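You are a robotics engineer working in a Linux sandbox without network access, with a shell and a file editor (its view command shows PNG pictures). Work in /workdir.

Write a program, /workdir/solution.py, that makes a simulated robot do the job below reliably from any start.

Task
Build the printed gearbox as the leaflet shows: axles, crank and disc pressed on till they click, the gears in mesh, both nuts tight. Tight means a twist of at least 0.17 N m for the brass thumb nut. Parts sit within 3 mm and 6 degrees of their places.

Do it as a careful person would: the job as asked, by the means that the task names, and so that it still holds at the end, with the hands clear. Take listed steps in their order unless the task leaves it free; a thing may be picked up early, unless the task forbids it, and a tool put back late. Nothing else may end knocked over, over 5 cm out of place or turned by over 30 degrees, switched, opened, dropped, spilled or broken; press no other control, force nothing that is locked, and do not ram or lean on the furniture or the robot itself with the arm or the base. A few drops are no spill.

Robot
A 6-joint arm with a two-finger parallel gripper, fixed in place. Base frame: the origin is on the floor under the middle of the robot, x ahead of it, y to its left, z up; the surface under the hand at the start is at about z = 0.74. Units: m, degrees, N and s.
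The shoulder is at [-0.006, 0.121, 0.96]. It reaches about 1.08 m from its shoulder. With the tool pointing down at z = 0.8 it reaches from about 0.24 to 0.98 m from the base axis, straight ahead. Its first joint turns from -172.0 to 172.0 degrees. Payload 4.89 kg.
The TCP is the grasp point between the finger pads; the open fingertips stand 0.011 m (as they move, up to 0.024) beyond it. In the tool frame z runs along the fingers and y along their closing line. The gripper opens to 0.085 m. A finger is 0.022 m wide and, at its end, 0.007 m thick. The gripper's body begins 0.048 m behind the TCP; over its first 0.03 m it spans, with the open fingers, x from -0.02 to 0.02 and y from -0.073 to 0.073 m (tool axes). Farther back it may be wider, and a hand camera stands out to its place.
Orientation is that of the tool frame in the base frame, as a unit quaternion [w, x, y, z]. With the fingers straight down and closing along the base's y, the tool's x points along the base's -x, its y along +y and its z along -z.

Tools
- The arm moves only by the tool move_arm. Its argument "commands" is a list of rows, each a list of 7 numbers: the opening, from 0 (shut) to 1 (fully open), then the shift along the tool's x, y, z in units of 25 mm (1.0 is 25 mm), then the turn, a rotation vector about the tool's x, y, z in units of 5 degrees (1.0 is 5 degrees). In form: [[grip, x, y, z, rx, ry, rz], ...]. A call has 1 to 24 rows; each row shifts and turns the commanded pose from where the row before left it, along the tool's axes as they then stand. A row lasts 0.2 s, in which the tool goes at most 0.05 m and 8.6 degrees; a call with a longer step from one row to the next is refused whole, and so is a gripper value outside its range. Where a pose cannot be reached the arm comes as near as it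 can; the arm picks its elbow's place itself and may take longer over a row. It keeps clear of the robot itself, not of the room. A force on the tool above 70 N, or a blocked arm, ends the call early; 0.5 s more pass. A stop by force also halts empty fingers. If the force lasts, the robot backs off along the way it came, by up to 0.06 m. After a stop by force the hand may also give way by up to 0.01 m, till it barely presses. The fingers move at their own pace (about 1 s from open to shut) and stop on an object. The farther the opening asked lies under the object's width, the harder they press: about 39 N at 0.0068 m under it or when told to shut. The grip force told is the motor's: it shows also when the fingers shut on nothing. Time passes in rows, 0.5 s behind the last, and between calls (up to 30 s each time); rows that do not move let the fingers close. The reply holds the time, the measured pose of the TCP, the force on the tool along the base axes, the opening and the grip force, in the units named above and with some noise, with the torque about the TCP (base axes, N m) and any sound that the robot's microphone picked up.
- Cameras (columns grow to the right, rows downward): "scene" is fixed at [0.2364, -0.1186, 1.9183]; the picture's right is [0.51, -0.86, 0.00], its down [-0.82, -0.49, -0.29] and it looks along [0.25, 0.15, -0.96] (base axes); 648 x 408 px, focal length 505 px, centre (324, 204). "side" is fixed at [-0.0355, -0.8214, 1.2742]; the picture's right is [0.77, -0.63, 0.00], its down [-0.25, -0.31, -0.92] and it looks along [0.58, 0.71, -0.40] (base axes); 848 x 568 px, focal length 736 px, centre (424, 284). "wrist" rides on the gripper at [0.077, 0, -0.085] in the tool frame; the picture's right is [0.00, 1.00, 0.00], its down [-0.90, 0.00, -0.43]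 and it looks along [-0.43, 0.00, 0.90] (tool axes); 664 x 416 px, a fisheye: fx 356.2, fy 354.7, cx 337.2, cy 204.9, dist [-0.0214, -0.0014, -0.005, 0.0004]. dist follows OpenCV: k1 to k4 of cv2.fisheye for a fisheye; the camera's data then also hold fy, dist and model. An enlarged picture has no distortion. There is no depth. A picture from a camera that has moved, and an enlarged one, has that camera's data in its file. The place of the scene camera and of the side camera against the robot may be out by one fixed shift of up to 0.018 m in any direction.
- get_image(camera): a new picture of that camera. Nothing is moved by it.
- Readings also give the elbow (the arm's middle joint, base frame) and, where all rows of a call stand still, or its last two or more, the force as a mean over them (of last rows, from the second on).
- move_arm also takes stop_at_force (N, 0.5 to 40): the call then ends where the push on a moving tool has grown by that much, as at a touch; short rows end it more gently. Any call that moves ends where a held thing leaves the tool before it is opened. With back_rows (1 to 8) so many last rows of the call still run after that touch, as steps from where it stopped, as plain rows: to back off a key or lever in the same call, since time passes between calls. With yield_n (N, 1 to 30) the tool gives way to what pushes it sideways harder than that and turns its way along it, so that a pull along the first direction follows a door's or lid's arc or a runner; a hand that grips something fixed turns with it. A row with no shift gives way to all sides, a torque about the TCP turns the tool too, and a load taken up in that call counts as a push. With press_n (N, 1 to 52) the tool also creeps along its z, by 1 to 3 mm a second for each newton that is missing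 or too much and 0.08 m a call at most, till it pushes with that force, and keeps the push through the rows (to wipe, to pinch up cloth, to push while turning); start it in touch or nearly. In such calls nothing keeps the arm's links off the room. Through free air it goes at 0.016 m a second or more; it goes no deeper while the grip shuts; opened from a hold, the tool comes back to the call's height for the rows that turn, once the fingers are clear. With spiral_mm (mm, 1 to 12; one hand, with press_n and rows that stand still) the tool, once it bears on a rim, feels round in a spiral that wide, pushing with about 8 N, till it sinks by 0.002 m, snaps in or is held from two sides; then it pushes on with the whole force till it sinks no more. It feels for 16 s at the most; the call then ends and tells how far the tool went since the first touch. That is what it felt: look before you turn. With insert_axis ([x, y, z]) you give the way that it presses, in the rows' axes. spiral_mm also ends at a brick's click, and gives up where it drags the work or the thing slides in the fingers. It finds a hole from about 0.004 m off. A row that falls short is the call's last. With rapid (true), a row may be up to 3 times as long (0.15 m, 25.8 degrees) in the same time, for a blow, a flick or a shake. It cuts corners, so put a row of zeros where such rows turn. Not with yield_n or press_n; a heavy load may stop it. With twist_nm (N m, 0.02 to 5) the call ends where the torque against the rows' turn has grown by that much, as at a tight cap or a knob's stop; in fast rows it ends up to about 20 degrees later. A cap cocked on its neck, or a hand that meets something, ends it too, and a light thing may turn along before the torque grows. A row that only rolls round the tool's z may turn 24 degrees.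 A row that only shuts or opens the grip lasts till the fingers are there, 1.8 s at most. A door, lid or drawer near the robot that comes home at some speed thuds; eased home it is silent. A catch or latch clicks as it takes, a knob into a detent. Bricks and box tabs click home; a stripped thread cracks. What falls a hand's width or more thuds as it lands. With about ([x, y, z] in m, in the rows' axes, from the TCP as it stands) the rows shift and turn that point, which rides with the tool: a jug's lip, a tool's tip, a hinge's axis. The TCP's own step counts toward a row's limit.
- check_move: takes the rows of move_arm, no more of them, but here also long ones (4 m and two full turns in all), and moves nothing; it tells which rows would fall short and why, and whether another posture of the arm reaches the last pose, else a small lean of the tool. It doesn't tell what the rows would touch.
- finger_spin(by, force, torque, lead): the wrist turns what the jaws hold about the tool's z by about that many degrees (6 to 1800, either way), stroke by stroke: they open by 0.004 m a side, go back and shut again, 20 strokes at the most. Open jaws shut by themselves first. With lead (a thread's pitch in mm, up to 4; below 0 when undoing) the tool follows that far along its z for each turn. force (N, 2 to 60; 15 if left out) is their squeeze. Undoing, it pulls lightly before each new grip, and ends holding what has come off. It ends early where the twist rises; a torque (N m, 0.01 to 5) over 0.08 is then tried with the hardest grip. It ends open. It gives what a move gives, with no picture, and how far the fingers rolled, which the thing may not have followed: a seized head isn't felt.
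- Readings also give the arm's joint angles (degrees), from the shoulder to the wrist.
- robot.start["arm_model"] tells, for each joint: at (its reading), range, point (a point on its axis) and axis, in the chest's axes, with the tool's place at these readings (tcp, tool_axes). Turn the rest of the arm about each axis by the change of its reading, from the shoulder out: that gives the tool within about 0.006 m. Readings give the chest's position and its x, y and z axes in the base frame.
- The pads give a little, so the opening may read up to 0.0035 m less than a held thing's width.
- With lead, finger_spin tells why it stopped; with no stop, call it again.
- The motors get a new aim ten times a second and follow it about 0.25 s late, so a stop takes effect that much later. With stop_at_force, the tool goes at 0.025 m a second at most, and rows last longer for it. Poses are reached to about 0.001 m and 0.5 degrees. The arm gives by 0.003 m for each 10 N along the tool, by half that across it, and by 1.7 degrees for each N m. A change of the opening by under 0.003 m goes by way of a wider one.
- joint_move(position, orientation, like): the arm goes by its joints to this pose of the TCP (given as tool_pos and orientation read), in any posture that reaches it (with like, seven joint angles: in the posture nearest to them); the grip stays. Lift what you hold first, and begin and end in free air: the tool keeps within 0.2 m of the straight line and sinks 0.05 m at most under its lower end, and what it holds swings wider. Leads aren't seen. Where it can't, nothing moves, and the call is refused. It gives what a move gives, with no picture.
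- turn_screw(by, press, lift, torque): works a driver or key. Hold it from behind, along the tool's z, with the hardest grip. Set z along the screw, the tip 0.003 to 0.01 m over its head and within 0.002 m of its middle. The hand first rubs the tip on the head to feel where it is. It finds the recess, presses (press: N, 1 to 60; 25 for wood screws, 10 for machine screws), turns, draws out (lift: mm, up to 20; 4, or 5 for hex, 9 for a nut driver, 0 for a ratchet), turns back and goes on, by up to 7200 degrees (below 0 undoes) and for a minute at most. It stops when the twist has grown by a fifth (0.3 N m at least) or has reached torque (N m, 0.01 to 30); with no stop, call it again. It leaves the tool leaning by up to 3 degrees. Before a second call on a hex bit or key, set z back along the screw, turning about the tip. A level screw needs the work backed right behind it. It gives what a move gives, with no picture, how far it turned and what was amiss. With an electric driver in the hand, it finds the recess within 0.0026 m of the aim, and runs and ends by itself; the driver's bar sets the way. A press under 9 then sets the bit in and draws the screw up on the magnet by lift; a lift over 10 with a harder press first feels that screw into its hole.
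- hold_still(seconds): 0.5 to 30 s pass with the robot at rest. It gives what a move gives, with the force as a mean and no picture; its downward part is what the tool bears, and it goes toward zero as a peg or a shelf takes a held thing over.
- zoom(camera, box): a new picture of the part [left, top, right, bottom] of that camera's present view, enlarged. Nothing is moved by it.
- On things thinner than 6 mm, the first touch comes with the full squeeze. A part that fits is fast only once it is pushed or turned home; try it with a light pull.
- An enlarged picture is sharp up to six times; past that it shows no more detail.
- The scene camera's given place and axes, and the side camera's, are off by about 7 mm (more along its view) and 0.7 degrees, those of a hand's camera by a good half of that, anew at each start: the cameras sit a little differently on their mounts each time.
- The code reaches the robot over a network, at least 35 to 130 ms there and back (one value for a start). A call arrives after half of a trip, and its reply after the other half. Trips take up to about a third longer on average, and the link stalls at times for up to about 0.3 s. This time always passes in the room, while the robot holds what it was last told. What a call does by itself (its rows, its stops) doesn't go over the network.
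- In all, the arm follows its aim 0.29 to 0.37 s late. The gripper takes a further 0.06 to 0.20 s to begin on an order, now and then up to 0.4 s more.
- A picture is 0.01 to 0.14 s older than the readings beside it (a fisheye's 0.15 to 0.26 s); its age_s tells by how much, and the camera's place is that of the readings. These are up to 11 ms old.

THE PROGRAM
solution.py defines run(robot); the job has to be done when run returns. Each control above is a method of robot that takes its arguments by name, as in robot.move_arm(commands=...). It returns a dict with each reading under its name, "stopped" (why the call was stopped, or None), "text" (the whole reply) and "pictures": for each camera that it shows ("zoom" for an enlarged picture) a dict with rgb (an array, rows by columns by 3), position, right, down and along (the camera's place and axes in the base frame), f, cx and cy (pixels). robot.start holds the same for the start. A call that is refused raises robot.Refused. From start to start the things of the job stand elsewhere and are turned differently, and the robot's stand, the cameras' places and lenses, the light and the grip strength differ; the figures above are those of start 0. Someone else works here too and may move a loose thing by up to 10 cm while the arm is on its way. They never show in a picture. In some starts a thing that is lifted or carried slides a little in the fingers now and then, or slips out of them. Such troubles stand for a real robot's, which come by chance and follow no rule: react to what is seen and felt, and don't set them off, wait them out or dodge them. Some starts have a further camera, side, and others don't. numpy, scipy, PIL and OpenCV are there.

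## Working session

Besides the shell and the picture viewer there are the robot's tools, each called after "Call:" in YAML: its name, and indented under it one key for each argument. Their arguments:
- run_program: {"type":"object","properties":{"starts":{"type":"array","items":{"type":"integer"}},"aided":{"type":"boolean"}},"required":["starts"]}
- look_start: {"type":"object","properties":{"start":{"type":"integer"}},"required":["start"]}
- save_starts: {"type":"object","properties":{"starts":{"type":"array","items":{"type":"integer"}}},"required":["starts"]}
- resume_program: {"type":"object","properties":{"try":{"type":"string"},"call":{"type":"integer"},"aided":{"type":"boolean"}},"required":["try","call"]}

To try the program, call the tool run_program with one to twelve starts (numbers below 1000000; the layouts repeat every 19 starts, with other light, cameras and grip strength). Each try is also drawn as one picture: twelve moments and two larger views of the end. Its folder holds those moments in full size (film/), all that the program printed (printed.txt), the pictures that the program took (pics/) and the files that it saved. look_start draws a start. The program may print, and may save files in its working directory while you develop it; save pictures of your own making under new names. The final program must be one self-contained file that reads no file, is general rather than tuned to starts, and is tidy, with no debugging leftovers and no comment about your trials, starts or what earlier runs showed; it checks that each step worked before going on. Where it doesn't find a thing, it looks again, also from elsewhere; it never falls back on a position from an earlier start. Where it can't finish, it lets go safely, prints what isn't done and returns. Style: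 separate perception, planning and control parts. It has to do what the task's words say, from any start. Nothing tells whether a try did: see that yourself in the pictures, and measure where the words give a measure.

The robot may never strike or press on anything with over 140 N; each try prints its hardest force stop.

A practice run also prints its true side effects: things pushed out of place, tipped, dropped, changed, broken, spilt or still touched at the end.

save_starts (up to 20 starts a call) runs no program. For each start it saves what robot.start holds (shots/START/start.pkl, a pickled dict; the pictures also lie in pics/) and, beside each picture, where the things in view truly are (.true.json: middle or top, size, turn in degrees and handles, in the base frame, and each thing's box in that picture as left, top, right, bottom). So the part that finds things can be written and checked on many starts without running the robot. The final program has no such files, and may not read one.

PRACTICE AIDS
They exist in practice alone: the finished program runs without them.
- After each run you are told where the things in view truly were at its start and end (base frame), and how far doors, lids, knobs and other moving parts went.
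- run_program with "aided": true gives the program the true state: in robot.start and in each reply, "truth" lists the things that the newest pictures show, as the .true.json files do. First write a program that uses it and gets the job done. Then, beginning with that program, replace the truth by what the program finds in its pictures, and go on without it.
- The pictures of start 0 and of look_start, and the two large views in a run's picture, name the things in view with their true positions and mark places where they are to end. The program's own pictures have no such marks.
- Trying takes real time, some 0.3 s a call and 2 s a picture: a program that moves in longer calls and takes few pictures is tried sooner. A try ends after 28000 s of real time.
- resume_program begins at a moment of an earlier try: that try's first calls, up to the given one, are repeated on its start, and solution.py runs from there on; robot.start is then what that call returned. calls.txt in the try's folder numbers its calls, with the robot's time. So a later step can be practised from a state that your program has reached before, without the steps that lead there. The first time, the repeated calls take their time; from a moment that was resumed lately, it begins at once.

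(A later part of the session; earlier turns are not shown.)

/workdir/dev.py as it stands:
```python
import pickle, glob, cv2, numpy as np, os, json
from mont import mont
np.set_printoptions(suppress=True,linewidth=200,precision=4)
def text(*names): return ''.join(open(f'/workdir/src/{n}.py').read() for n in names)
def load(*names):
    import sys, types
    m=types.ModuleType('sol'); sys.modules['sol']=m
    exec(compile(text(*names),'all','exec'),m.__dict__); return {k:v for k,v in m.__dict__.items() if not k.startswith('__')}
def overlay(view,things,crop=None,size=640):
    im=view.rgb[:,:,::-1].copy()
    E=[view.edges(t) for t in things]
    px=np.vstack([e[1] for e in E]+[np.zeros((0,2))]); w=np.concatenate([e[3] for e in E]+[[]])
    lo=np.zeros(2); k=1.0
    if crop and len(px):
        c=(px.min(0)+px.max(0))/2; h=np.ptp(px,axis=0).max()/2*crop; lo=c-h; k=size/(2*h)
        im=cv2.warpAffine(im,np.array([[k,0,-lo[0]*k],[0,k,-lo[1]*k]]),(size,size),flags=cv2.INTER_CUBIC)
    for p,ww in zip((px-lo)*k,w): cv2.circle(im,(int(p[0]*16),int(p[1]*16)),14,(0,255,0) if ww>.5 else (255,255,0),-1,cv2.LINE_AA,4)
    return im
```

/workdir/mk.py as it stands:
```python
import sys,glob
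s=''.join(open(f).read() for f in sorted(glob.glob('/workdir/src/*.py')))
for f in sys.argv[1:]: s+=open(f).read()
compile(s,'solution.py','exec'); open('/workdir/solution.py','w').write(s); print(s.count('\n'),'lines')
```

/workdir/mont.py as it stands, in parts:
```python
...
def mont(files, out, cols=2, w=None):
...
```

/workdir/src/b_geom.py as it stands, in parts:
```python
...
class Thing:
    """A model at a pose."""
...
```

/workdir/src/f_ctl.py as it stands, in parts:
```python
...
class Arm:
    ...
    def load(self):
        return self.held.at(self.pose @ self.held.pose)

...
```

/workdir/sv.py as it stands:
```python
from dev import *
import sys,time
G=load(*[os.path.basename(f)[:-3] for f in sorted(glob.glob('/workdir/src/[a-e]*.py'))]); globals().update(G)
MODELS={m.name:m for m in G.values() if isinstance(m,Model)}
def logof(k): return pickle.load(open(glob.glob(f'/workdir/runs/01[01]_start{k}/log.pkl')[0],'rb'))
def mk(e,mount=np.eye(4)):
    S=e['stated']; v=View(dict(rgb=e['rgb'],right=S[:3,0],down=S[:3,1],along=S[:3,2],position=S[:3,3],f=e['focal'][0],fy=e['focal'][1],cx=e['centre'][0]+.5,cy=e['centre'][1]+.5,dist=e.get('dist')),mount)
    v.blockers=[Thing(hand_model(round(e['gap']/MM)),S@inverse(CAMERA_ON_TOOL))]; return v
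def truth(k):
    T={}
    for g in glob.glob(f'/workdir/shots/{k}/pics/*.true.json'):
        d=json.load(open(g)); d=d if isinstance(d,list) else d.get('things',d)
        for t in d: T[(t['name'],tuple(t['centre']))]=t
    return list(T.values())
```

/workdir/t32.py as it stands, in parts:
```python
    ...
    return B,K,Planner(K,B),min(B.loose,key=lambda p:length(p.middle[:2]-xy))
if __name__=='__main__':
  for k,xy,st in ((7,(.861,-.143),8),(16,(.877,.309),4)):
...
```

Call:
run_program:
  starts: [0,2,3,4]

```text
start 0: the program ran to its end; ended at 603 s after 331 calls; force stops 0; side effects: none; picture: runs/012_start0/film.png
truly, at the start (base frame, m): gearbox base middle [0.403, -0.026, 0.785], turned 21.0 degrees; short spacer middle [0.369, 0.182, 0.744], turned 33.0 degrees; medium spacer middle [0.342, 0.268, 0.749], turned -43.0 degrees; long spacer middle [0.703, 0.104, 0.753], turned 81.0 degrees; medium spacer middle [0.425, 0.09, 0.749], turned 151.0 degrees; short spacer middle [0.526, 0.104, 0.744], turned -123.0 degrees; orange tall pinion middle [0.689, 0.014, 0.773], turned 88.0 degrees; blue double gear middle [0.674, -0.499, 0.749], turned 120.0 degrees; green double gear middle [0.692, -0.065, 0.749], turned -59.0 degrees; red output gear middle [0.587, -0.27, 0.765], turned -106.0 degrees; bridge bar middle [0.695, -0.274, 0.762], turned -88.0 degrees; bridge pillar middle [0.654, 0.487, 0.763], turned 56.0 degrees; bridge pillar middle [0.57, 0.525, 0.763], turned -86.0 degrees; steel axle middle [0.666, 0.395, 0.781], turned -90.0 degrees; steel axle middle [0.666, 0.335, 0.781], turned -90.0 degrees; steel axle middle [0.666, 0.275, 0.781], turned -90.0 degrees
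truly, at the end (base frame, m): gearbox base middle [0.402, -0.025, 0.785], turned 21.0 degrees; short spacer middle [0.369, 0.182, 0.744], turned 33.0 degrees; medium spacer middle [0.342, 0.268, 0.749], turned -43.0 degrees; long spacer middle [0.456, -0.004, 0.775], turned 102.0 degrees; medium spacer middle [0.419, -0.019, 0.771], turned 171.0 degrees; short spacer middle [0.383, -0.032, 0.766], turned -102.0 degrees; orange tall pinion middle [0.347, -0.046, 0.795], turned 126.0 degrees; blue double gear middle [0.384, -0.032, 0.78], turned 180.0 degrees; green double gear middle [0.42, -0.019, 0.789], turned -25.0 degrees; red output gear middle [0.456, -0.004, 0.808], turned -53.0 degrees; bridge bar middle [0.695, -0.274, 0.762], turned -88.0 degrees; bridge pillar middle [0.504, 0.54, 0.763], turned 77.0 degrees; bridge pillar middle [0.57, 0.525, 0.763], turned -86.0 degrees; steel axle middle [0.456, -0.005, 0.783], turned -99.0 degrees; steel axle middle [0.42, -0.018, 0.783], turned -84.0 degrees; steel axle middle [0.383, -0.032, 0.783], turned -84.0 degrees
575 the pillar at x = -104 mm: there is no way to its place
577 the pillar at x = -104 mm: there is no way to its place
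578 the pillar at x = -104 mm: there is no way to its place
579 the pillar at x = -104 mm: there is no way to its place
580 the pillar at x = -104 mm: there is no way to its place
582 the pillar at x = -104 mm: there is no way to its place
583 the pillar at x = -104 mm: there is no way to its place
584 the pillar at x = -104 mm: there is no way to its place
603 Not done: the pillar at x = -104 mm, the pillar at x = 104 mm, the medium spacer at x = -19 mm, the short spacer at x = 19 mm, the bridge bar at x = 0 mm, the thumb nut at x = -104 mm, the thumb nut at x = 104 mm, the crank at x = -58 mm, the disc at x = 58 mm

start 2: the program ran to its end; ended at 319 s after 172 calls; force stops 0; side effects: none; picture: runs/012_start2/film.png
truly, at the start (base frame, m): gearbox base middle [0.544, 0.06, 0.785], turned -1.0 degrees; short spacer middle [0.543, 0.426, 0.744], turned 61.0 degrees; medium spacer middle [0.721, 0.452, 0.755], turned -15.0 degrees; long spacer middle [0.821, 0.023, 0.753], turned 104.0 degrees; medium spacer middle [0.929, 0.437, 0.749], turned 45.0 degrees; short spacer middle [0.637, 0.317, 0.75], turned -82.0 degrees; orange tall pinion middle [0.707, -0.121, 0.779], turned 1.0 degrees; blue double gear middle [0.746, -0.436, 0.749], turned -154.0 degrees; green double gear middle [0.76, -0.019, 0.749], turned -173.0 degrees; red output gear middle [0.528, -0.198, 0.759], turned -104.0 degrees; bridge bar middle [0.778, -0.235, 0.762], turned -90.0 degrees; bridge pillar middle [0.814, 0.11, 0.763], turned 74.0 degrees; bridge pillar middle [0.65, 0.564, 0.763], turned 176.0 degrees; steel axle middle [0.763, 0.435, 0.781], turned -91.0 degrees; steel axle middle [0.762, 0.375, 0.781], turned -91.0 degrees; steel axle middle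 [0.76, 0.315, 0.781], turned -91.0 degrees
truly, at the end (base frame, m): gearbox base middle [0.543, 0.06, 0.785], turned -1.0 degrees; short spacer middle [0.543, 0.426, 0.744], turned 61.0 degrees; medium spacer middle [0.721, 0.452, 0.755], turned -15.0 degrees; long spacer middle [0.821, 0.023, 0.753], turned 104.0 degrees; medium spacer middle [0.929, 0.437, 0.749], turned 45.0 degrees; short spacer middle [0.637, 0.317, 0.75], turned -82.0 degrees; orange tall pinion middle [0.707, -0.121, 0.779], turned 1.0 degrees; blue double gear middle [0.746, -0.436, 0.749], turned -154.0 degrees; green double gear middle [0.76, -0.019, 0.749], turned -173.0 degrees; red output gear middle [0.528, -0.198, 0.759], turned -104.0 degrees; bridge bar middle [0.778, -0.235, 0.762], turned -90.0 degrees; bridge pillar middle [0.814, 0.11, 0.763], turned 74.0 degrees; bridge pillar middle [0.65, 0.564, 0.763], turned 176.0 degrees; steel axle middle [0.763, 0.435, 0.781], turned -91.0 degrees; steel axle middle [0.762, 0.375, 0.781], turned -91.0 degrees; steel axle middle [0.76, 0.315, 0.781], turned -91.0 degrees
144 the axle at x = -58 mm: it did not click
163 the axle at x = -58 mm: it did not click
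185 the axle at x = -58 mm: it did not click
207 the axle at x = -58 mm: it did not click
226 the axle at x = -58 mm: it did not click
253 the axle at x = -58 mm: it did not click
272 the axle at x = -58 mm: it did not click
298 the axle at x = -58 mm: it did not click
319 Not done: the axle at x = -58 mm, the axle at x = -19 mm, the axle at x = 19 mm, the axle at x = 58 mm, the short spacer at x = -19 mm, the medium spacer at x = 19 mm, the long spacer at x = 58 mm, the pinion at x = -58 mm, the blue gear at x = -19 mm, the green gear at x = 19 mm, the output gear at x = 58 mm, the pillar at x = -104 mm, the pillar at x = 104 mm, the medium spacer at x = -19 mm, the short spacer at x = 19 mm, the bridge bar at x = 0 mm, the thumb nut at x = -104 mm, the thumb nut at x = 104 mm, the crank at x = -58 mm, the disc at x = 58 mm

start 3: the program ran to its end; ended at 1764 s after 854 calls; force stops 0; side effects: none; picture: runs/012_start3/film.png
truly, at the start (base frame, m): gearbox base middle [0.612, 0.012, 0.785], turned -90.0 degrees; short spacer middle [0.619, 0.507, 0.744], turned 105.0 degrees; medium spacer middle [0.539, 0.096, 0.749], turned -27.0 degrees; long spacer middle [0.597, 0.416, 0.759], turned 74.0 degrees; medium spacer middle [0.516, -0.092, 0.749], turned 41.0 degrees; short spacer middle [0.464, 0.134, 0.744], turned -91.0 degrees; orange tall pinion middle [0.538, 0.003, 0.773], turned -4.0 degrees; blue double gear middle [0.91, -0.263, 0.749], turned -42.0 degrees; green double gear middle [0.715, 0.081, 0.749], turned 34.0 degrees; red output gear middle [0.457, -0.172, 0.759], turned 99.0 degrees; bridge bar middle [0.728, -0.285, 0.762], turned -90.0 degrees; bridge pillar middle [0.774, 0.357, 0.763], turned 120.0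 degrees; bridge pillar middle [0.72, 0.239, 0.769], turned 17.0 degrees; steel axle middle [0.693, 0.404, 0.781], turned -91.0 degrees; steel axle middle [0.693, 0.344, 0.781], turned -91.0 degrees; steel axle middle [0.692, 0.284, 0.781], turned -91.0 degrees
truly, at the end (base frame, m): gearbox base middle [0.611, 0.013, 0.785], turned -90.0 degrees; short spacer middle [0.611, -0.006, 0.802], turned -15.0 degrees; medium spacer middle [0.611, -0.006, 0.771], turned -117.0 degrees; long spacer middle [0.611, -0.045, 0.775], turned -47.0 degrees; medium spacer middle [0.61, 0.033, 0.798], turned -17.0 degrees; short spacer middle [0.611, 0.033, 0.766], turned 179.0 degrees; orange tall pinion middle [0.61, 0.072, 0.795], turned -74.0 degrees; blue double gear middle [0.611, 0.033, 0.78], turned -96.0 degrees; green double gear middle [0.61, -0.006, 0.789], turned -34.0 degrees; red output gear middle [0.611, -0.045, 0.808], turned 40.0 degrees; bridge bar middle [0.611, 0.014, 0.812], turned -90.0 degrees; bridge pillar middle [0.611, -0.09, 0.785], turned 17.0 degrees; bridge pillar middle [0.61, 0.118, 0.785], turned -88.0 degrees; steel axle middle [0.611, -0.045, 0.783], turned 165.0 degrees; steel axle middle [0.611, -0.006, 0.783], turned 167.0 degrees; steel axle middle [0.61, 0.033, 0.783], turned 164.0 degrees
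1018 the thumb nut at x = 104 mm: it did not come tight
1111 the thumb nut at x = 104 mm: no thumb nut was found
1194 the thumb nut at x = 104 mm: no thumb nut was found
1278 the thumb nut at x = 104 mm: no thumb nut was found
1363 the thumb nut at x = 104 mm: no thumb nut was found
1446 the thumb nut at x = 104 mm: no thumb nut was found
1666 the thumb nut at x = 104 mm: no thumb nut was found
1752 the thumb nut at x = 104 mm: no thumb nut was found
1764 Not done: the thumb nut at x = 104 mm, the crank at x = -58 mm, the disc at x = 58 mm

start 4: the program ran to its end; ended at 360 s after 195 calls; force stops 0; side effects: none; picture: runs/012_start4/film.png
truly, at the start (base frame, m): gearbox base middle [0.578, 0.091, 0.785], turned 12.0 degrees; short spacer middle [0.7, 0.286, 0.75], turned -154.0 degrees; medium spacer middle [0.88, 0.485, 0.749], turned -34.0 degrees; long spacer middle [0.536, 0.274, 0.753], turned -98.0 degrees; medium spacer middle [0.712, 0.229, 0.755], turned 18.0 degrees; short spacer middle [0.733, 0.094, 0.744], turned 59.0 degrees; orange tall pinion middle [0.638, -0.02, 0.773], turned -107.0 degrees; blue double gear middle [0.47, -0.181, 0.749], turned -39.0 degrees; green double gear middle [0.728, -0.223, 0.755], turned 102.0 degrees; red output gear middle [0.763, 0.019, 0.759], turned -78.0 degrees; bridge bar middle [0.809, -0.236, 0.762], turned -86.0 degrees; bridge pillar middle [0.649, 0.372, 0.769], turned -5.0 degrees; bridge pillar middle [0.795, 0.338, 0.769], turned 117.0 degrees; steel axle middle [0.766, 0.445, 0.781], turned -90.0 degrees; steel axle middle [0.766, 0.385, 0.781], turned -90.0 degrees; steel axle middle [0.766, 0.325, 0.781], turned -90.0 degrees
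truly, at the end (base frame, m): gearbox base middle [0.578, 0.091, 0.785], turned 12.0 degrees; short spacer middle [0.7, 0.286, 0.75], turned -154.0 degrees; medium spacer middle [0.88, 0.485, 0.749], turned -34.0 degrees; long spacer middle [0.536, 0.274, 0.753], turned -98.0 degrees; medium spacer middle [0.712, 0.229, 0.755], turned 18.0 degrees; short spacer middle [0.733, 0.094, 0.744], turned 59.0 degrees; orange tall pinion middle [0.638, -0.02, 0.773], turned -107.0 degrees; blue double gear middle [0.47, -0.181, 0.749], turned -39.0 degrees; green double gear middle [0.728, -0.223, 0.755], turned 102.0 degrees; red output gear middle [0.763, 0.019, 0.759], turned -78.0 degrees; bridge bar middle [0.809, -0.236, 0.762], turned -86.0 degrees; bridge pillar middle [0.649, 0.372, 0.769], turned -5.0 degrees; bridge pillar middle [0.795, 0.338, 0.769], turned 117.0 degrees; steel axle middle [0.766, 0.445, 0.781], turned -90.0 degrees; steel axle middle [0.766, 0.385, 0.781], turned -90.0 degrees; steel axle middle [0.508, 0.171, 0.744], turned 112.0 degrees
186 the axle at x = -19 mm: it did not click
210 the axle at x = -19 mm: it did not click
232 the axle at x = -19 mm: it did not click
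253 the axle at x = -19 mm: it did not click
277 the axle at x = -19 mm: it did not click
296 the axle at x = -19 mm: it did not click
317 the axle at x = -19 mm: it did not click
339 the axle at x = -19 mm: it did not click
360 Not done: the axle at x = -19 mm, the axle at x = 19 mm, the axle at x = 58 mm, the short spacer at x = -19 mm, the medium spacer at x = 19 mm, the long spacer at x = 58 mm, the pinion at x = -58 mm, the blue gear at x = -19 mm, the green gear at x = 19 mm, the output gear at x = 58 mm, the pillar at x = -104 mm, the pillar at x = 104 mm, the medium spacer at x = -19 mm, the short spacer at x = 19 mm, the bridge bar at x = 0 mm, the thumb nut at x = -104 mm, the thumb nut at x = 104 mm, the crank at x = -58 mm, the disc at x = 58 mm
```

```bash
cd /workdir
grep -n -m1 "=====" runs/012_start2/trace.txt; awk '/=====/{f=1} f' runs/012_start2/trace.txt | head -62 | cut -c1-250
```

```text
41:   70.4 ===== 0 the axle at x = -58 mm
   70.4 ===== 0 the axle at x = -58 mm
  105.7    travel<close_up [767.6 257.2 884.6]  F [0.1, -0.4, 0.1] Mz -0.02 gap 0.085 0.1  
  105.7    pic 18 close_up<examine
  105.7  fit axle [758.7 255.5 744.5] yaw 0.0 tilt 0.0 m 0.78
  105.7    pic 19 examine<choose
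  105.7  grip 0s pitch 0 yaw 15 held [ 0.  0. 69.] w 0.008 o 0.022 direct True
  108.7    set_fingers<grasp [767.6 257.2 884.7]  F [0.2, 0.5, -0.6] Mz 0.02 gap 0.0226 0.0  
  110.7    travel<grasp [759.5 255.4 847.6]  F [0.0, -0.4, 0.2] Mz 0.01 gap 0.0226 0.2  
  110.7    pic 20 grasp<fetch
  110.7  refit axle [758.7 255.6 744.5] yaw 0.0 tilt 0.0 m 0.81 moved [-0.   0.1  0. ]
  113.3    grasp<fetch [758.3 255.4 812.9]  F [-0.9, -0.7, 0.1] Mz 0.0 gap 0.0226 0.0  
  114.9    set_fingers<grasp [758.3 255.4 813. ]  F [0.5, 1.0, 0.3] Mz -0.02 gap 0.0081 25.8  
  114.9    pic 21 grasp<fetch
  114.9  refit axle [760.  255.1 744.5] yaw 0.0 tilt 0.0 m 0.77 moved [ 1.2 -0.2  0. ]
  116.7    lift<fetch [758.5 256.2 842.3] held@[212.7 198.6  13.3] F [-0.7, -0.2, -0.3] Mz 0.0 gap 0.0081 25.8  
  121.0    travel<line_up [486.3  63.6 907.6] held@[-56.8   1.5  78.6] F [-1.0, -0.1, -0.4] Mz 0.01 gap 0.0081 25.7  
  121.0    pic 22 sight<line_up
  121.0  in hand axle SLID moved [-4.   0.1  9.2] tilt 3.2 m 0.70 (was 0.77)
  121.0  base True base [544.   60.6 738.5] yaw -0.9 tilt 0.0 m 0.88
  123.9    travel<line_up [476.9  62.8 917.6] held@[-58.2   1.1  79.7] F [0.1, -0.4, -0.9] Mz 0.01 gap 0.0081 25.8  
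  123.9    pic 23 sight<line_up
  123.9  in hand axle  moved [-0.  0.  0.] tilt 0.1 m 0.72 (was 0.70)
  123.9  base True base [544.4  60.4 738.5] yaw -1.0 tilt 0.0 m 0.84
  126.3    sink<line_up [477.6  61.5 854.1] held@[-57.3  -0.1  16.3] F [0.1, -0.4, -0.2] Mz 0.0 gap 0.0081 25.6  
  126.3    pic 24 sight<line_up
  126.3  in hand axle  moved [-0.1 -0.  -0. ] tilt 0.0 m 0.73 (was 0.72)
  126.3  base True base [544.1  60.6 738.5] yaw -1.1 tilt 0.0 m 0.68
  128.5    sink<line_up [476.5  61.7 847.9] held@[-58.   -0.5  10.1] F [-0.1, 0.3, -1.0] Mz -0.02 gap 0.0081 25.9  
  129.8    sink<line_up [476.9  62.6 844.6] held@[-57.6   0.6   6.8] F [0.6, 0.1, -0.7] Mz 0.03 gap 0.0081 25.7  
  131.2    sink<line_up [476.   63.1 847.6] held@[-58.7   0.4   9.8] F [0.4, -0.1, 0.7] Mz 0.01 gap 0.0081 25.7  
  132.5    sink<line_up [476.1  63.3 844.3] held@[-58.6   0.6   6.5] F [0.3, 0.3, 0.1] Mz 0.01 gap 0.0081 26.1  
  133.9    sink<line_up [476.2  63.1 848.6] held@[-58.5   0.4  10.8] F [-0.9, -0.9, 0.1] Mz 0.02 gap 0.0081 26.0  
  135.2    sink<line_up [475.9  62.3 844.4] held@[-58.8  -0.4   6.6] F [0.1, 0.3, -0.3] Mz 0.01 gap 0.0081 25.4  
  137.8    lower<carry_out [476.3  61.6 829. ] held@[-58.4  -1.1  -8.8] F [1.3, 0.8, 0.9] Mz -0.01 gap 0.0081 25.6 stopped in row 10: the force on the tool changed by as much as was asked; the commanded pose now lies on the row's line, as far al 
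  139.3    press_home<carry_out [476.7  61.6 828.7] held@[-57.7  -1.2  -9.1] F [-0.8, 0.9, 12.7] Mz -0.03 gap 0.0081 25.7  
  140.9    press_home<carry_out [477.5  61.8 827.8] held@[-56.5  -1.   -9.9] F [0.3, -0.8, 19.3] Mz 0.04 gap 0.0075 25.8  
  142.4    press_home<carry_out [477.7  61.4 819.9] held@[-56.3  -1.1 -17.8] F [1.1, -0.4, 15.0] Mz 0.01 gap 0.0075 25.9  
  143.5    ease<press_home [477.4  61.4 820. ] held@[-56.8  -0.9 -17.8] F [2.1, -0.5, 5.5] Mz -0.02 gap 0.0075 25.4  
  143.5 !! the axle at x = -58 mm: it did not click
  145.9    rise<withdraw [476.2  60.5 914.8] held@[-58.6  -1.7  77. ] F [0.7, -0.2, 0.1] Mz 0.0 gap 0.0075 25.6  
  148.3    travel<line_up [476.5  62.5 916.5] held@[-58.2   0.3  78.7] F [1.0, 0.8, 0.1] Mz 0.04 gap 0.0075 25.8  
  148.3    pic 25 sight<line_up
  148.3  in hand axle  moved [ 0.3 -0.1  0. ] tilt 0.0 m 0.55 (was 0.73)
  148.3  base True base [544.3  60.6 738.5] yaw -0.9 tilt 0.0 m 0.78
  150.8    sink<line_up [476.6  62.7 852.3] held@[-58.5   0.6  14.5] F [-0.9, 0.0, -0.2] Mz -0.01 gap 0.0075 25.9  
  150.8    pic 26 sight<line_up
  150.8  in hand axle  moved [ 0.1 -0.   0. ] tilt 0.0 m 0.55 (was 0.55)
  150.8  base True base [544.2  60.6 738.5] yaw -0.9 tilt 0.0 m 0.70
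  152.7    sink<line_up [476.5  62.6 847.4] held@[-58.7   0.4   9.6] F [-0.4, 0.7, 0.2] Mz 0.0 gap 0.0075 26.4  
  154.0    sink<line_up [477.5  62.3 844.1] held@[-57.7   0.1   6.3] F [-0.3, 0.6, 1.4] Mz -0.01 gap 0.0075 25.7  
  157.1    lower<carry_out [476.9  62.3 820.1] held@[-58.3   0.1 -17.7] F [-1.2, 0.3, 5.8] Mz 0.01 gap 0.0075 25.9  
  158.7    press_home<carry_out [477.4  62.2 820. ] held@[-57.8  -0.  -17.8] F [-3.4, -0.6, 13.5] Mz 0.03 gap 0.0075 25.7  
  160.2    press_home<carry_out [477.9  62.  819.9] held@[-57.   -0.4 -17.9] F [-1.5, 0.6, 21.4] Mz -0.03 gap 0.0075 25.6  
  161.8    press_home<carry_out [478.7  61.6 815.2] held@[-55.9  -0.4 -22.6] F [-1.5, 1.9, 26.1] Mz -0.01 gap 0.0075 25.5  
  162.9    ease<press_home [478.4  61.9 815.3] held@[-56.2  -0.8 -22.5] F [1.4, 0.2, 8.2] Mz 0.03 gap 0.0075 26.0  
  162.9 !! the axle at x = -58 mm: it did not click
  165.2    rise<withdraw [476.   61.6 914.4] held@[-59.3  -1.1  76.5] F [-0.5, 0.2, 0.0] Mz -0.02 gap 0.0075 25.7  
  167.7    travel<line_up [477.2  62.2 917. ] held@[-58.1  -0.5  79.1] F [-1.2, 0.4, 0.1] Mz 0.02 gap 0.0075 25.8  
  167.7    pic 27 sight<line_up
  167.7  in hand axle SLID moved [-1.  -0.1 -6.9] tilt 7.3 m 0.78 (was 0.55)
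  167.7  base True base [544.1  60.5 738.5] yaw -1.0 tilt 0.0 m 0.74
  170.4    travel<line_up [467.9  62.  907.4] held@[-58.   -0.3  78.3] F [-0.4, 0.3, 0.9] Mz -0.05 gap 0.0075 26.1  
```

```bash
cd /workdir && awk '/===== 0/{f=1} f' runs/012_start4/trace.txt | grep -v "pic " | head -66 | cut -c1-250 | sed 's/stopped in row//; s/the force on the tool changed by as much as was asked.*/FORCE/'
```

```text
   67.2 ===== 0 the axle at x = -58 mm
  102.2    travel<close_up [773.9 267.2 884.8]  F [-0.6, -0.7, -0.1] Mz -0.01 gap 0.085 0.0  
  102.2  fit axle [765.8 264.1 745.4] yaw 0.0 tilt 0.0 m 0.77
  102.2  grip 0s pitch 0 yaw 15 held [ 0.  0. 69.] w 0.008 o 0.022 direct True
  104.9    set_fingers<grasp [773.9 267.2 884.8]  F [0.0, 1.3, -0.6] Mz 0.04 gap 0.0219 0.1  
  106.8    travel<grasp [765.3 264.9 847.9]  F [0.4, 0.7, -0.3] Mz -0.02 gap 0.0219 0.0  
  106.8  refit axle [765.9 264.  745.4] yaw 0.0 tilt 0.0 m 0.68 moved [ 0.1 -0.1  0. ]
  109.3    grasp<fetch [765.6 263.8 815.4]  F [-0.4, -0.8, -0.3] Mz 0.0 gap 0.0219 0.0  
  110.8    set_fingers<grasp [765.5 263.9 814.5]  F [-0.2, 0.3, 0.3] Mz 0.05 gap 0.0077 21.4  
  110.8  refit axle [766.4 264.9 745.4] yaw 0.0 tilt 0.0 m 0.78 moved [0.6 0.6 0. ]
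  112.5    lift<fetch [764.7 264.1 844.8] held@[219.1 133.3  14.3] F [0.3, 0.7, -0.1] Mz 0.0 gap 0.0077 22.1  
  116.7    travel<line_up [520.4  78.4 910.1] held@[-57.8   0.3  79.6] F [-0.2, 0.6, -0.6] Mz -0.02 gap 0.0077 21.8  
  116.7  in hand axle  moved [ 0.3 -0.4  0. ] tilt 0.4 m 0.69 (was 0.78)
  116.7  base True base [578.5  90.3 739.4] yaw 11.7 tilt 0.0 m 0.86
  119.1    sink<line_up [520.1  78.3 842.2] held@[-58.4  -0.3  11.7] F [0.5, 0.9, -0.2] Mz -0.01 gap 0.0077 22.2  
  119.1  in hand axle  moved [-0.2  0.  -0. ] tilt 0.3 m 0.78 (was 0.69)
  119.1  base True base [578.6  90.1 739.4] yaw 11.7 tilt 0.0 m 0.79
  120.7    sink<line_up [520.   78.5 836.2] held@[-58.3   0.2   5.7] F [-0.3, -0.1, -0.1] Mz 0.02 gap 0.0077 21.6  
  122.0    sink<line_up [520.   78.6 833. ] held@[-58.5   1.1   2.5] F [0.2, 0.3, 0.7] Mz 0.02 gap 0.0077 22.0  
  123.3    sink<line_up [519.9  77.3 836.3] held@[-58.9  -0.1   5.8] F [0.2, 0.2, 0.0] Mz 0.03 gap 0.0077 21.8  
  124.5    sink<line_up [520.   77.6 832.8] held@[-58.7   0.2   2.3] F [0.3, -0.4, -0.1] Mz 0.02 gap 0.0077 21.6  
  127.1    lower<carry_out [520.7  77.9 816.4] held@[-58.    0.  -14.1] F [0.1, -0.4, 0.5] Mz -0.03 gap 0.0077 21.9  9: FORCE
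  128.6    press_home<carry_out [521.1  78.  814.6] held@[-57.4   0.  -15.9] F [-3.9, -0.1, 14.3] Mz 0.01 gap 0.0077 21.8  
  129.7    ease<press_home [521.1  78.  814.6] held@[-57.4   0.  -15.9] F [-1.0, 0.3, 3.0] Mz -0.01 gap 0.0077 22.0  
  130.9    set_fingers<let_go [521.   78.1 813.5]  F [-0.9, 0.2, -0.4] Mz -0.04 gap 0.0176 0.1  
  132.8    rise<let_go [519.7  78.5 878. ]  F [-0.7, -0.8, 0.1] Mz 0.0 gap 0.0176 0.0  
  134.9    set_fingers<rise [519.7  78.5 877.9]  F [0.3, 0.0, 0.3] Mz -0.01 gap 0.0851 0.1  
  134.9  base True base [578.5  90.5 739.4] yaw 11.6 tilt 0.0 m 0.75
  134.9  on pin axle [ 0.  -0.  -0.6] yaw 0.0 m 0.84
  134.9 ===== 1 the axle at x = -19 mm
  138.7    travel<close_up [773.4 325.2 883.2]  F [0.2, 0.0, 0.7] Mz 0.0 gap 0.0851 0.0  
  138.7  fit axle [766.9 324.5 745.4] yaw 0.0 tilt 0.0 m 0.82
  138.7  grip 0s pitch 0 yaw 15 held [ 0.  0. 69.] w 0.008 o 0.022 direct True
  141.4    set_fingers<grasp [773.5 325.1 883.4]  F [-0.4, 0.1, 0.3] Mz -0.01 gap 0.0224 0.1  
  143.6    travel<grasp [767.3 324.4 847.4]  F [0.5, -0.7, 0.0] Mz 0.02 gap 0.0224 0.0  
  143.6  refit axle [766.5 324.3 745.4] yaw 0.0 tilt 0.0 m 0.84 moved [-0.4 -0.2  0. ]
  146.1    grasp<fetch [766.5 325.5 814. ]  F [0.5, -0.3, 0.4] Mz -0.06 gap 0.0224 0.1  
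  147.8    set_fingers<grasp [766.6 325.2 814.1]  F [-0.2, -1.0, 0.1] Mz -0.02 gap 0.008 21.0  
  147.8  refit axle [766.2 326.  745.4] yaw 0.0 tilt 0.0 m 0.71 moved [-0.1  0.6  0. ]
  149.7    lift<fetch [766.  325.7 843.1] held@[231.2 193.4  13.1] F [-0.8, 1.2, 0.6] Mz 0.03 gap 0.008 22.1  
  153.8    travel<line_up [559.1  87.  911.8] held@[-20.2   0.9  81.8] F [-0.1, 0.2, -1.2] Mz 0.01 gap 0.008 22.1  
  153.8  in hand axle SLID moved [-2.2 -0.4  5.9] tilt 2.4 m 0.79 (was 0.71)
  153.8  base True base [578.4  90.3 739.4] yaw 11.6 tilt 0.0 m 0.85
  156.1    sink<line_up [555.8  84.  852.5] held@[-18.7  -1.2  16.6] F [-0.2, 0.1, 0.1] Mz 0.0 gap 0.008 21.7  
  156.1  in hand axle  moved [-0.1 -0.   0. ] tilt 0.0 m 0.86 (was 0.79)
  156.1  base True base [578.6  90.6 739.4] yaw 11.7 tilt 0.0 m 0.81
  158.1    sink<line_up [555.   85.3 846.4] held@[-19.4   0.   10.5] F [-0.3, 0.4, -0.9] Mz 0.0 gap 0.008 21.6  
  159.4    sink<line_up [555.2  85.  842.5] held@[-19.2  -0.3   6.6] F [0.2, -1.3, -0.8] Mz 0.05 gap 0.008 21.9  
  161.8    lower<carry_out [555.   85.4 829.9] held@[-19.3   0.1  -6. ] F [0.2, -0.2, 0.8] Mz 0.01 gap 0.008 22.0  9: FORCE
  179.0    lower<carry_out [558.1  84.7 826.6] held@[-16.4  -0.9  -9.2] F [-1.3, 2.5, 6.6] Mz -0.01 gap 0.008 21.5  ['the tool went since the first touch: [0.0031, -0.0006, -0.0033]']
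  180.3    lower<carry_out [558.2  85.2 826.4] held@[-16.1  -0.7  -9.4] F [-0.2, 0.4, 0.8] Mz 0.0 gap 0.008 21.8  3: FORCE
  181.8    press_home<carry_out [558.5  85.1 825.7] held@[-15.5  -0.9 -10.1] F [0.2, 1.1, 13.8] Mz -0.01 gap 0.008 21.3  
  183.2    press_home<carry_out [558.   84.7 820.9] held@[-15.9  -1.2 -14.9] F [0.1, 1.5, 14.6] Mz 0.03 gap 0.008 21.9  
  184.7    press_home<carry_out [557.8  84.7 806.1] held@[-16.1  -1.2 -29.7] F [0.9, 1.4, 10.5] Mz -0.04 gap 0.008 22.0  
  185.8    ease<press_home [557.6  85.  806.3] held@[-16.5  -1.4 -29.5] F [0.4, -1.2, 5.0] Mz -0.05 gap 0.008 21.8  
  185.8 !! the axle at x = -19 mm: it did not click
  188.3    rise<withdraw [556.9  85.1 913.4] held@[-17.6  -0.9  77.5] F [-1.0, 0.3, -0.3] Mz -0.01 gap 0.008 21.6  
  190.6    travel<line_up [555.7  85.3 915.1] held@[-18.7  -0.4  79.2] F [-0.3, 0.8, -0.8] Mz 0.05 gap 0.008 21.9  
  190.6  in hand axle SLID moved [-6.6  0.4 -8.3] tilt 15.7 m 0.58 (was 0.86)
  190.6  base True base [578.4  90.6 739.4] yaw 11.8 tilt 0.0 m 0.73
  193.8    travel<line_up [567.8  88.  908.2] held@[-17.9   0.1  80.3] F [-0.1, -0.6, -0.8] Mz 0.0 gap 0.008 21.2  
  193.8  in hand axle SLID moved [ 1.6  0.1 -2.6] tilt 5.6 m 0.66 (was 0.58)
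  193.8  base True base [578.4  90.5 739.4] yaw 11.7 tilt 0.0 m 0.69
  196.6    travel<line_up [562.3  86.1 906. ] held@[-18.2  -0.4  80.5] F [-0.1, -0.3, -0.6] Mz 0.0 gap 0.008 21.9  
  196.6  in hand axle  moved [-0.1  0.1  0. ] tilt 0.0 m 0.63 (was 0.66)
  196.6  base True base [578.4  90.4 739.4] yaw 11.6 tilt 0.0 m 0.66
```

```bash
cd /workdir && grep -h -E "in hand|on pin|!!" runs/012_start0/trace.txt | head -34 | cut -c1-150; echo; grep -h -E "in hand|on pin|!!" runs/012_start3/trace.txt | head -56| cut -c1-150
cat > show.py <<'EOF'
from sv import *
def LOG(r): return pickle.load(open(glob.glob(f'/workdir/runs/{r}/log.pkl')[0],'rb'))
def mk2(e):
    e=dict(e,rgb=cv2.imdecode(e['jpg'],1)); return mk(e,e['mount'])
if __name__=='__main__':
    ims=[]
    for r,ns in zip(sys.argv[2::2],sys.argv[3::2]):
        L=LOG(r)['pics']
        for n in ns.split(','):
            e=L[int(n.rstrip('r'))]; v=mk2(e); v.blockers+=[Thing(MODELS[a],p) for a,p in e['blockers'] if a not in [t[0] for t in e['things']]]
            im=overlay(v,[] if n.endswith('r') else [Thing(MODELS[t[0]],t[1]) for t in e['things']]); cv2.putText(im,f"{r[-7:]} {n} {e['tag']}",(5,22),0,.7,(0,255,255),2); ims.append(im)
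    mont(ims[:12],'v/a.png',int(sys.argv[1]),1560//int(sys.argv[1]))
EOF
python show.py 4 012_start2 21r,22r,22,24r 012_start4 27r,28r,28,29r
```

```text
  120.8  in hand axle  moved [ 0.4 -0.1  0. ] tilt 0.0 m 0.85 (was 0.87)
  123.8  in hand axle  moved [ 0. -0.  0.] tilt 0.0 m 0.85 (was 0.85)
  126.3  in hand axle  moved [-0.2  0.   0. ] tilt 0.0 m 0.81 (was 0.85)
  146.5  on pin axle [ 0. -0.  0.] yaw 0.0 m 0.89
  167.4  in hand axle  moved [0.3 0.  0. ] tilt 0.1 m 0.87 (was 0.84)
  170.4  in hand axle  moved [-0.1 -0.   0. ] tilt 0.0 m 0.86 (was 0.87)
  173.1  in hand axle  moved [-0.1 -0.   0. ] tilt 0.0 m 0.87 (was 0.86)
  193.1  on pin axle [ 0.   0.  -0.2] yaw 0.0 m 0.83
  214.4  in hand axle  moved [ 0.1 -0.1  0. ] tilt 0.2 m 0.86 (was 0.87)
  216.8  in hand axle  moved [-0.1  0.1 -0. ] tilt 0.0 m 0.92 (was 0.86)
  239.0  on pin axle [ 0.  -0.   0.2] yaw 0.0 m 0.94
  260.2  in hand axle  moved [0.  0.1 0. ] tilt 0.0 m 0.80 (was 0.66)
  262.6  in hand axle  moved [ 0.1 -0.  -0. ] tilt 0.0 m 0.83 (was 0.80)
  277.2  on pin axle [ 0.  -0.  -0.2] yaw 0.0 m 0.90
  295.8  in hand short spacer  moved [-0.1 -0.   0. ] tilt 0.0 m 0.69 (was 0.77)
  319.1  on pin short spacer [-0.   0.2 -0.1] yaw 0.0 m 0.73
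  336.8  in hand medium spacer  moved [-0.1 -0.1  0. ] tilt 0.0 m 0.61 (was 0.82)
  360.3  on pin medium spacer [-0.   0.  -0.6] yaw 0.0 m 0.77
  379.8  in hand long spacer  moved [-0.   0.1  0. ] tilt 0.0 m 0.75 (was 0.80)
  403.7  on pin long spacer [ 0.   0.2 -0.7] yaw 0.0 m 0.83
  422.6  in hand pinion  moved [ 0.1 -0.1 -0. ] tilt 0.0 m 0.83 (was 0.88)
  445.8  on pin pinion [-0.1 -0.2 -0.5] yaw 16.0 m 0.82
  468.9  in hand blue gear  moved [-0.1  0.  -0. ] tilt 0.0 m 0.67 (was 0.71)
  484.4  on pin blue gear [0.  0.1 0.4] yaw 96.8 m 0.73
  505.0  in hand green gear  moved [0. 0. 0.] tilt 0.0 m 0.66 (was 0.76)
  520.4  on pin green gear [-0.1  0.3 -0.4] yaw 100.6 m 0.68
  541.3  in hand output gear  moved [ 0.  -0.1 -0. ] tilt 0.2 m 0.87 (was 0.91)
  555.7  on pin output gear [ 0.   0.2 -0. ] yaw 2.3 m 0.91
  574.8 !! the pillar at x = -104 mm: there is no way to its place
  576.8 !! the pillar at x = -104 mm: there is no way to its place
  578.0 !! the pillar at x = -104 mm: there is no way to its place
  579.2 !! the pillar at x = -104 mm: there is no way to its place
  580.4 !! the pillar at x = -104 mm: there is no way to its place
  581.6 !! the pillar at x = -104 mm: there is no way to its place

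  119.0  in hand axle  moved [ 0.2 -0.1  0. ] tilt 0.0 m 0.83 (was 0.88)
  121.4  in hand axle  moved [ 0. -0.  0.] tilt 0.0 m 0.79 (was 0.83)
  135.3  on pin axle [ 0.   0.1 -0.3] yaw 0.0 m 0.78
  156.5  in hand axle  moved [0.1 0.2 0. ] tilt 0.0 m 0.67 (was 0.65)
  159.1  in hand axle  moved [ 0.1 -0.1  0. ] tilt 0.0 m 0.66 (was 0.67)
  173.1  on pin axle [ 0.   0.2 -0.6] yaw 0.0 m 0.75
  193.9  in hand axle  moved [0.5 0.1 0. ] tilt 0.0 m 0.70 (was 0.69)
  196.3  in hand axle  moved [ 0.  -0.1  0. ] tilt 0.0 m 0.67 (was 0.70)
  212.9  on pin axle [ 0.   0.2 -0.4] yaw 0.0 m 0.75
  234.4  in hand axle  moved [ 0.1  0.4 -0. ] tilt 0.0 m 0.62 (was 0.66)
  236.7  in hand axle  moved [ 0.1 -0.2  0. ] tilt 0.0 m 0.71 (was 0.62)
  256.6  on pin axle [ 0.   0.1 -0.4] yaw 0.0 m 0.81
  278.6  in hand short spacer  moved [ 0. -0.  0.] tilt 0.0 m 0.65 (was 0.82)
  301.4  on pin short spacer [-0.  -0.  -0.8] yaw 0.0 m 0.62
  323.1  in hand medium spacer  moved [ 0.2 -0.   0. ] tilt 0.5 m 0.78 (was 0.76)
  340.5  on pin medium spacer [-0.1 -0.2 -0.4] yaw 0.0 m 0.82
  362.1  in hand long spacer  moved [ 0.1  0.1 -0. ] tilt 0.0 m 0.75 (was 0.81)
  384.5  on pin long spacer [-0.  -0.1 -0.6] yaw 0.0 m 0.82
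  404.1  in hand pinion  moved [ 0.1 -0.   0. ] tilt 0.2 m 0.82 (was 0.91)
  420.9  on pin pinion [-0.1 -0.  -0.5] yaw 16.5 m 0.84
  444.9  in hand blue gear  moved [-0.1  0.   0. ] tilt 0.0 m 0.63 (was 0.68)
  460.7  on pin blue gear [-0.2 -0.1 -0.8] yaw 96.6 m 0.65
  483.1  in hand green gear  moved [-0.  0.  0.] tilt 0.3 m 0.67 (was 0.74)
  507.5  on pin green gear [-0.1  0.1 -0.1] yaw 49.6 m 0.66
  528.6  in hand output gear  moved [-0.1  0.   0. ] tilt 0.2 m 0.85 (was 0.90)
  542.9  on pin output gear [-0.  -0.1  0.2] yaw 11.6 m 0.89
  563.9  in hand pillar  moved [-0.  0.  0.] tilt 0.1 m 0.74 (was 0.82)
  581.0  on pin pillar [-0.1 -0.2 -0.4] yaw 0.0 m 0.76
  601.5  in hand pillar  moved [0.  0.2 0. ] tilt 0.0 m 0.76 (was 0.78)
  604.1  in hand pillar SLID moved [-0.2 -0.1  0.3] tilt 0.0 m 0.83 (was 0.76)
  626.4  on pin pillar [-0.  -0.1 -1.3] yaw 0.0 m 0.87
  645.5  in hand medium spacer SLID moved [-0.3  0.1 -2.3] tilt 0.1 m 0.79 (was 0.81)
  660.1  on pin medium spacer [-0.1  0.  -0.6] yaw 0.0 m 0.85
  681.4  in hand short spacer  moved [ 0.1 -0.   0. ] tilt 0.0 m 0.78 (was 0.81)
  699.7  on pin short spacer [-0.  -0.  -0.6] yaw 0.0 m 0.74
  719.2  in hand bridge bar SLID moved [0.  0.  1.5] tilt 0.0 m 0.91 (was 0.90)
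  732.1  on pin bridge bar [-0.2  0.4 -0.3] yaw -0.2 m 0.91
  757.4  in hand thumb nut  moved [-0.1  0.  -0. ] tilt 0.3 m 0.65 (was 0.73)
  937.0  on pin thumb nut [ 0.   0.  -0.1] yaw 0.0 m 0.61
  956.8  in hand thumb nut SLID moved [-4.7 -0.1  7.8] tilt 2.1 m 0.61 (was 0.75)
  959.4  in hand thumb nut  moved [ 0.  -0.1  0. ] tilt 0.0 m 0.59 (was 0.61)
 1018.0 !! the thumb nut at x = 104 mm: it did not come tight
 1021.4  on pin thumb nut [-0. -0. -4.] yaw 0.0 m 0.25
 1023.3  on pin thumb nut [0.  0.  0.9] yaw 0.0 m 0.20
 1030.3  on pin thumb nut [-0.  -0.   2.8] yaw 0.0 m 0.12
 1110.7 !! the thumb nut at x = 104 mm: no thumb nut was found
 1194.4 !! the thumb nut at x = 104 mm: no thumb nut was found
 1278.4 !! the thumb nut at x = 104 mm: no thumb nut was found
 1363.1 !! the thumb nut at x = 104 mm: no thumb nut was found
 1446.0 !! the thumb nut at x = 104 mm: no thumb nut was found
 1666.3 !! the thumb nut at x = 104 mm: no thumb nut was found
 1751.7 !! the thumb nut at x = 104 mm: no thumb nut was found
 1763.5 !! Not done: the thumb nut at x = 104 mm, the crank at x = -58 mm, the disc at x = 58 mm
```

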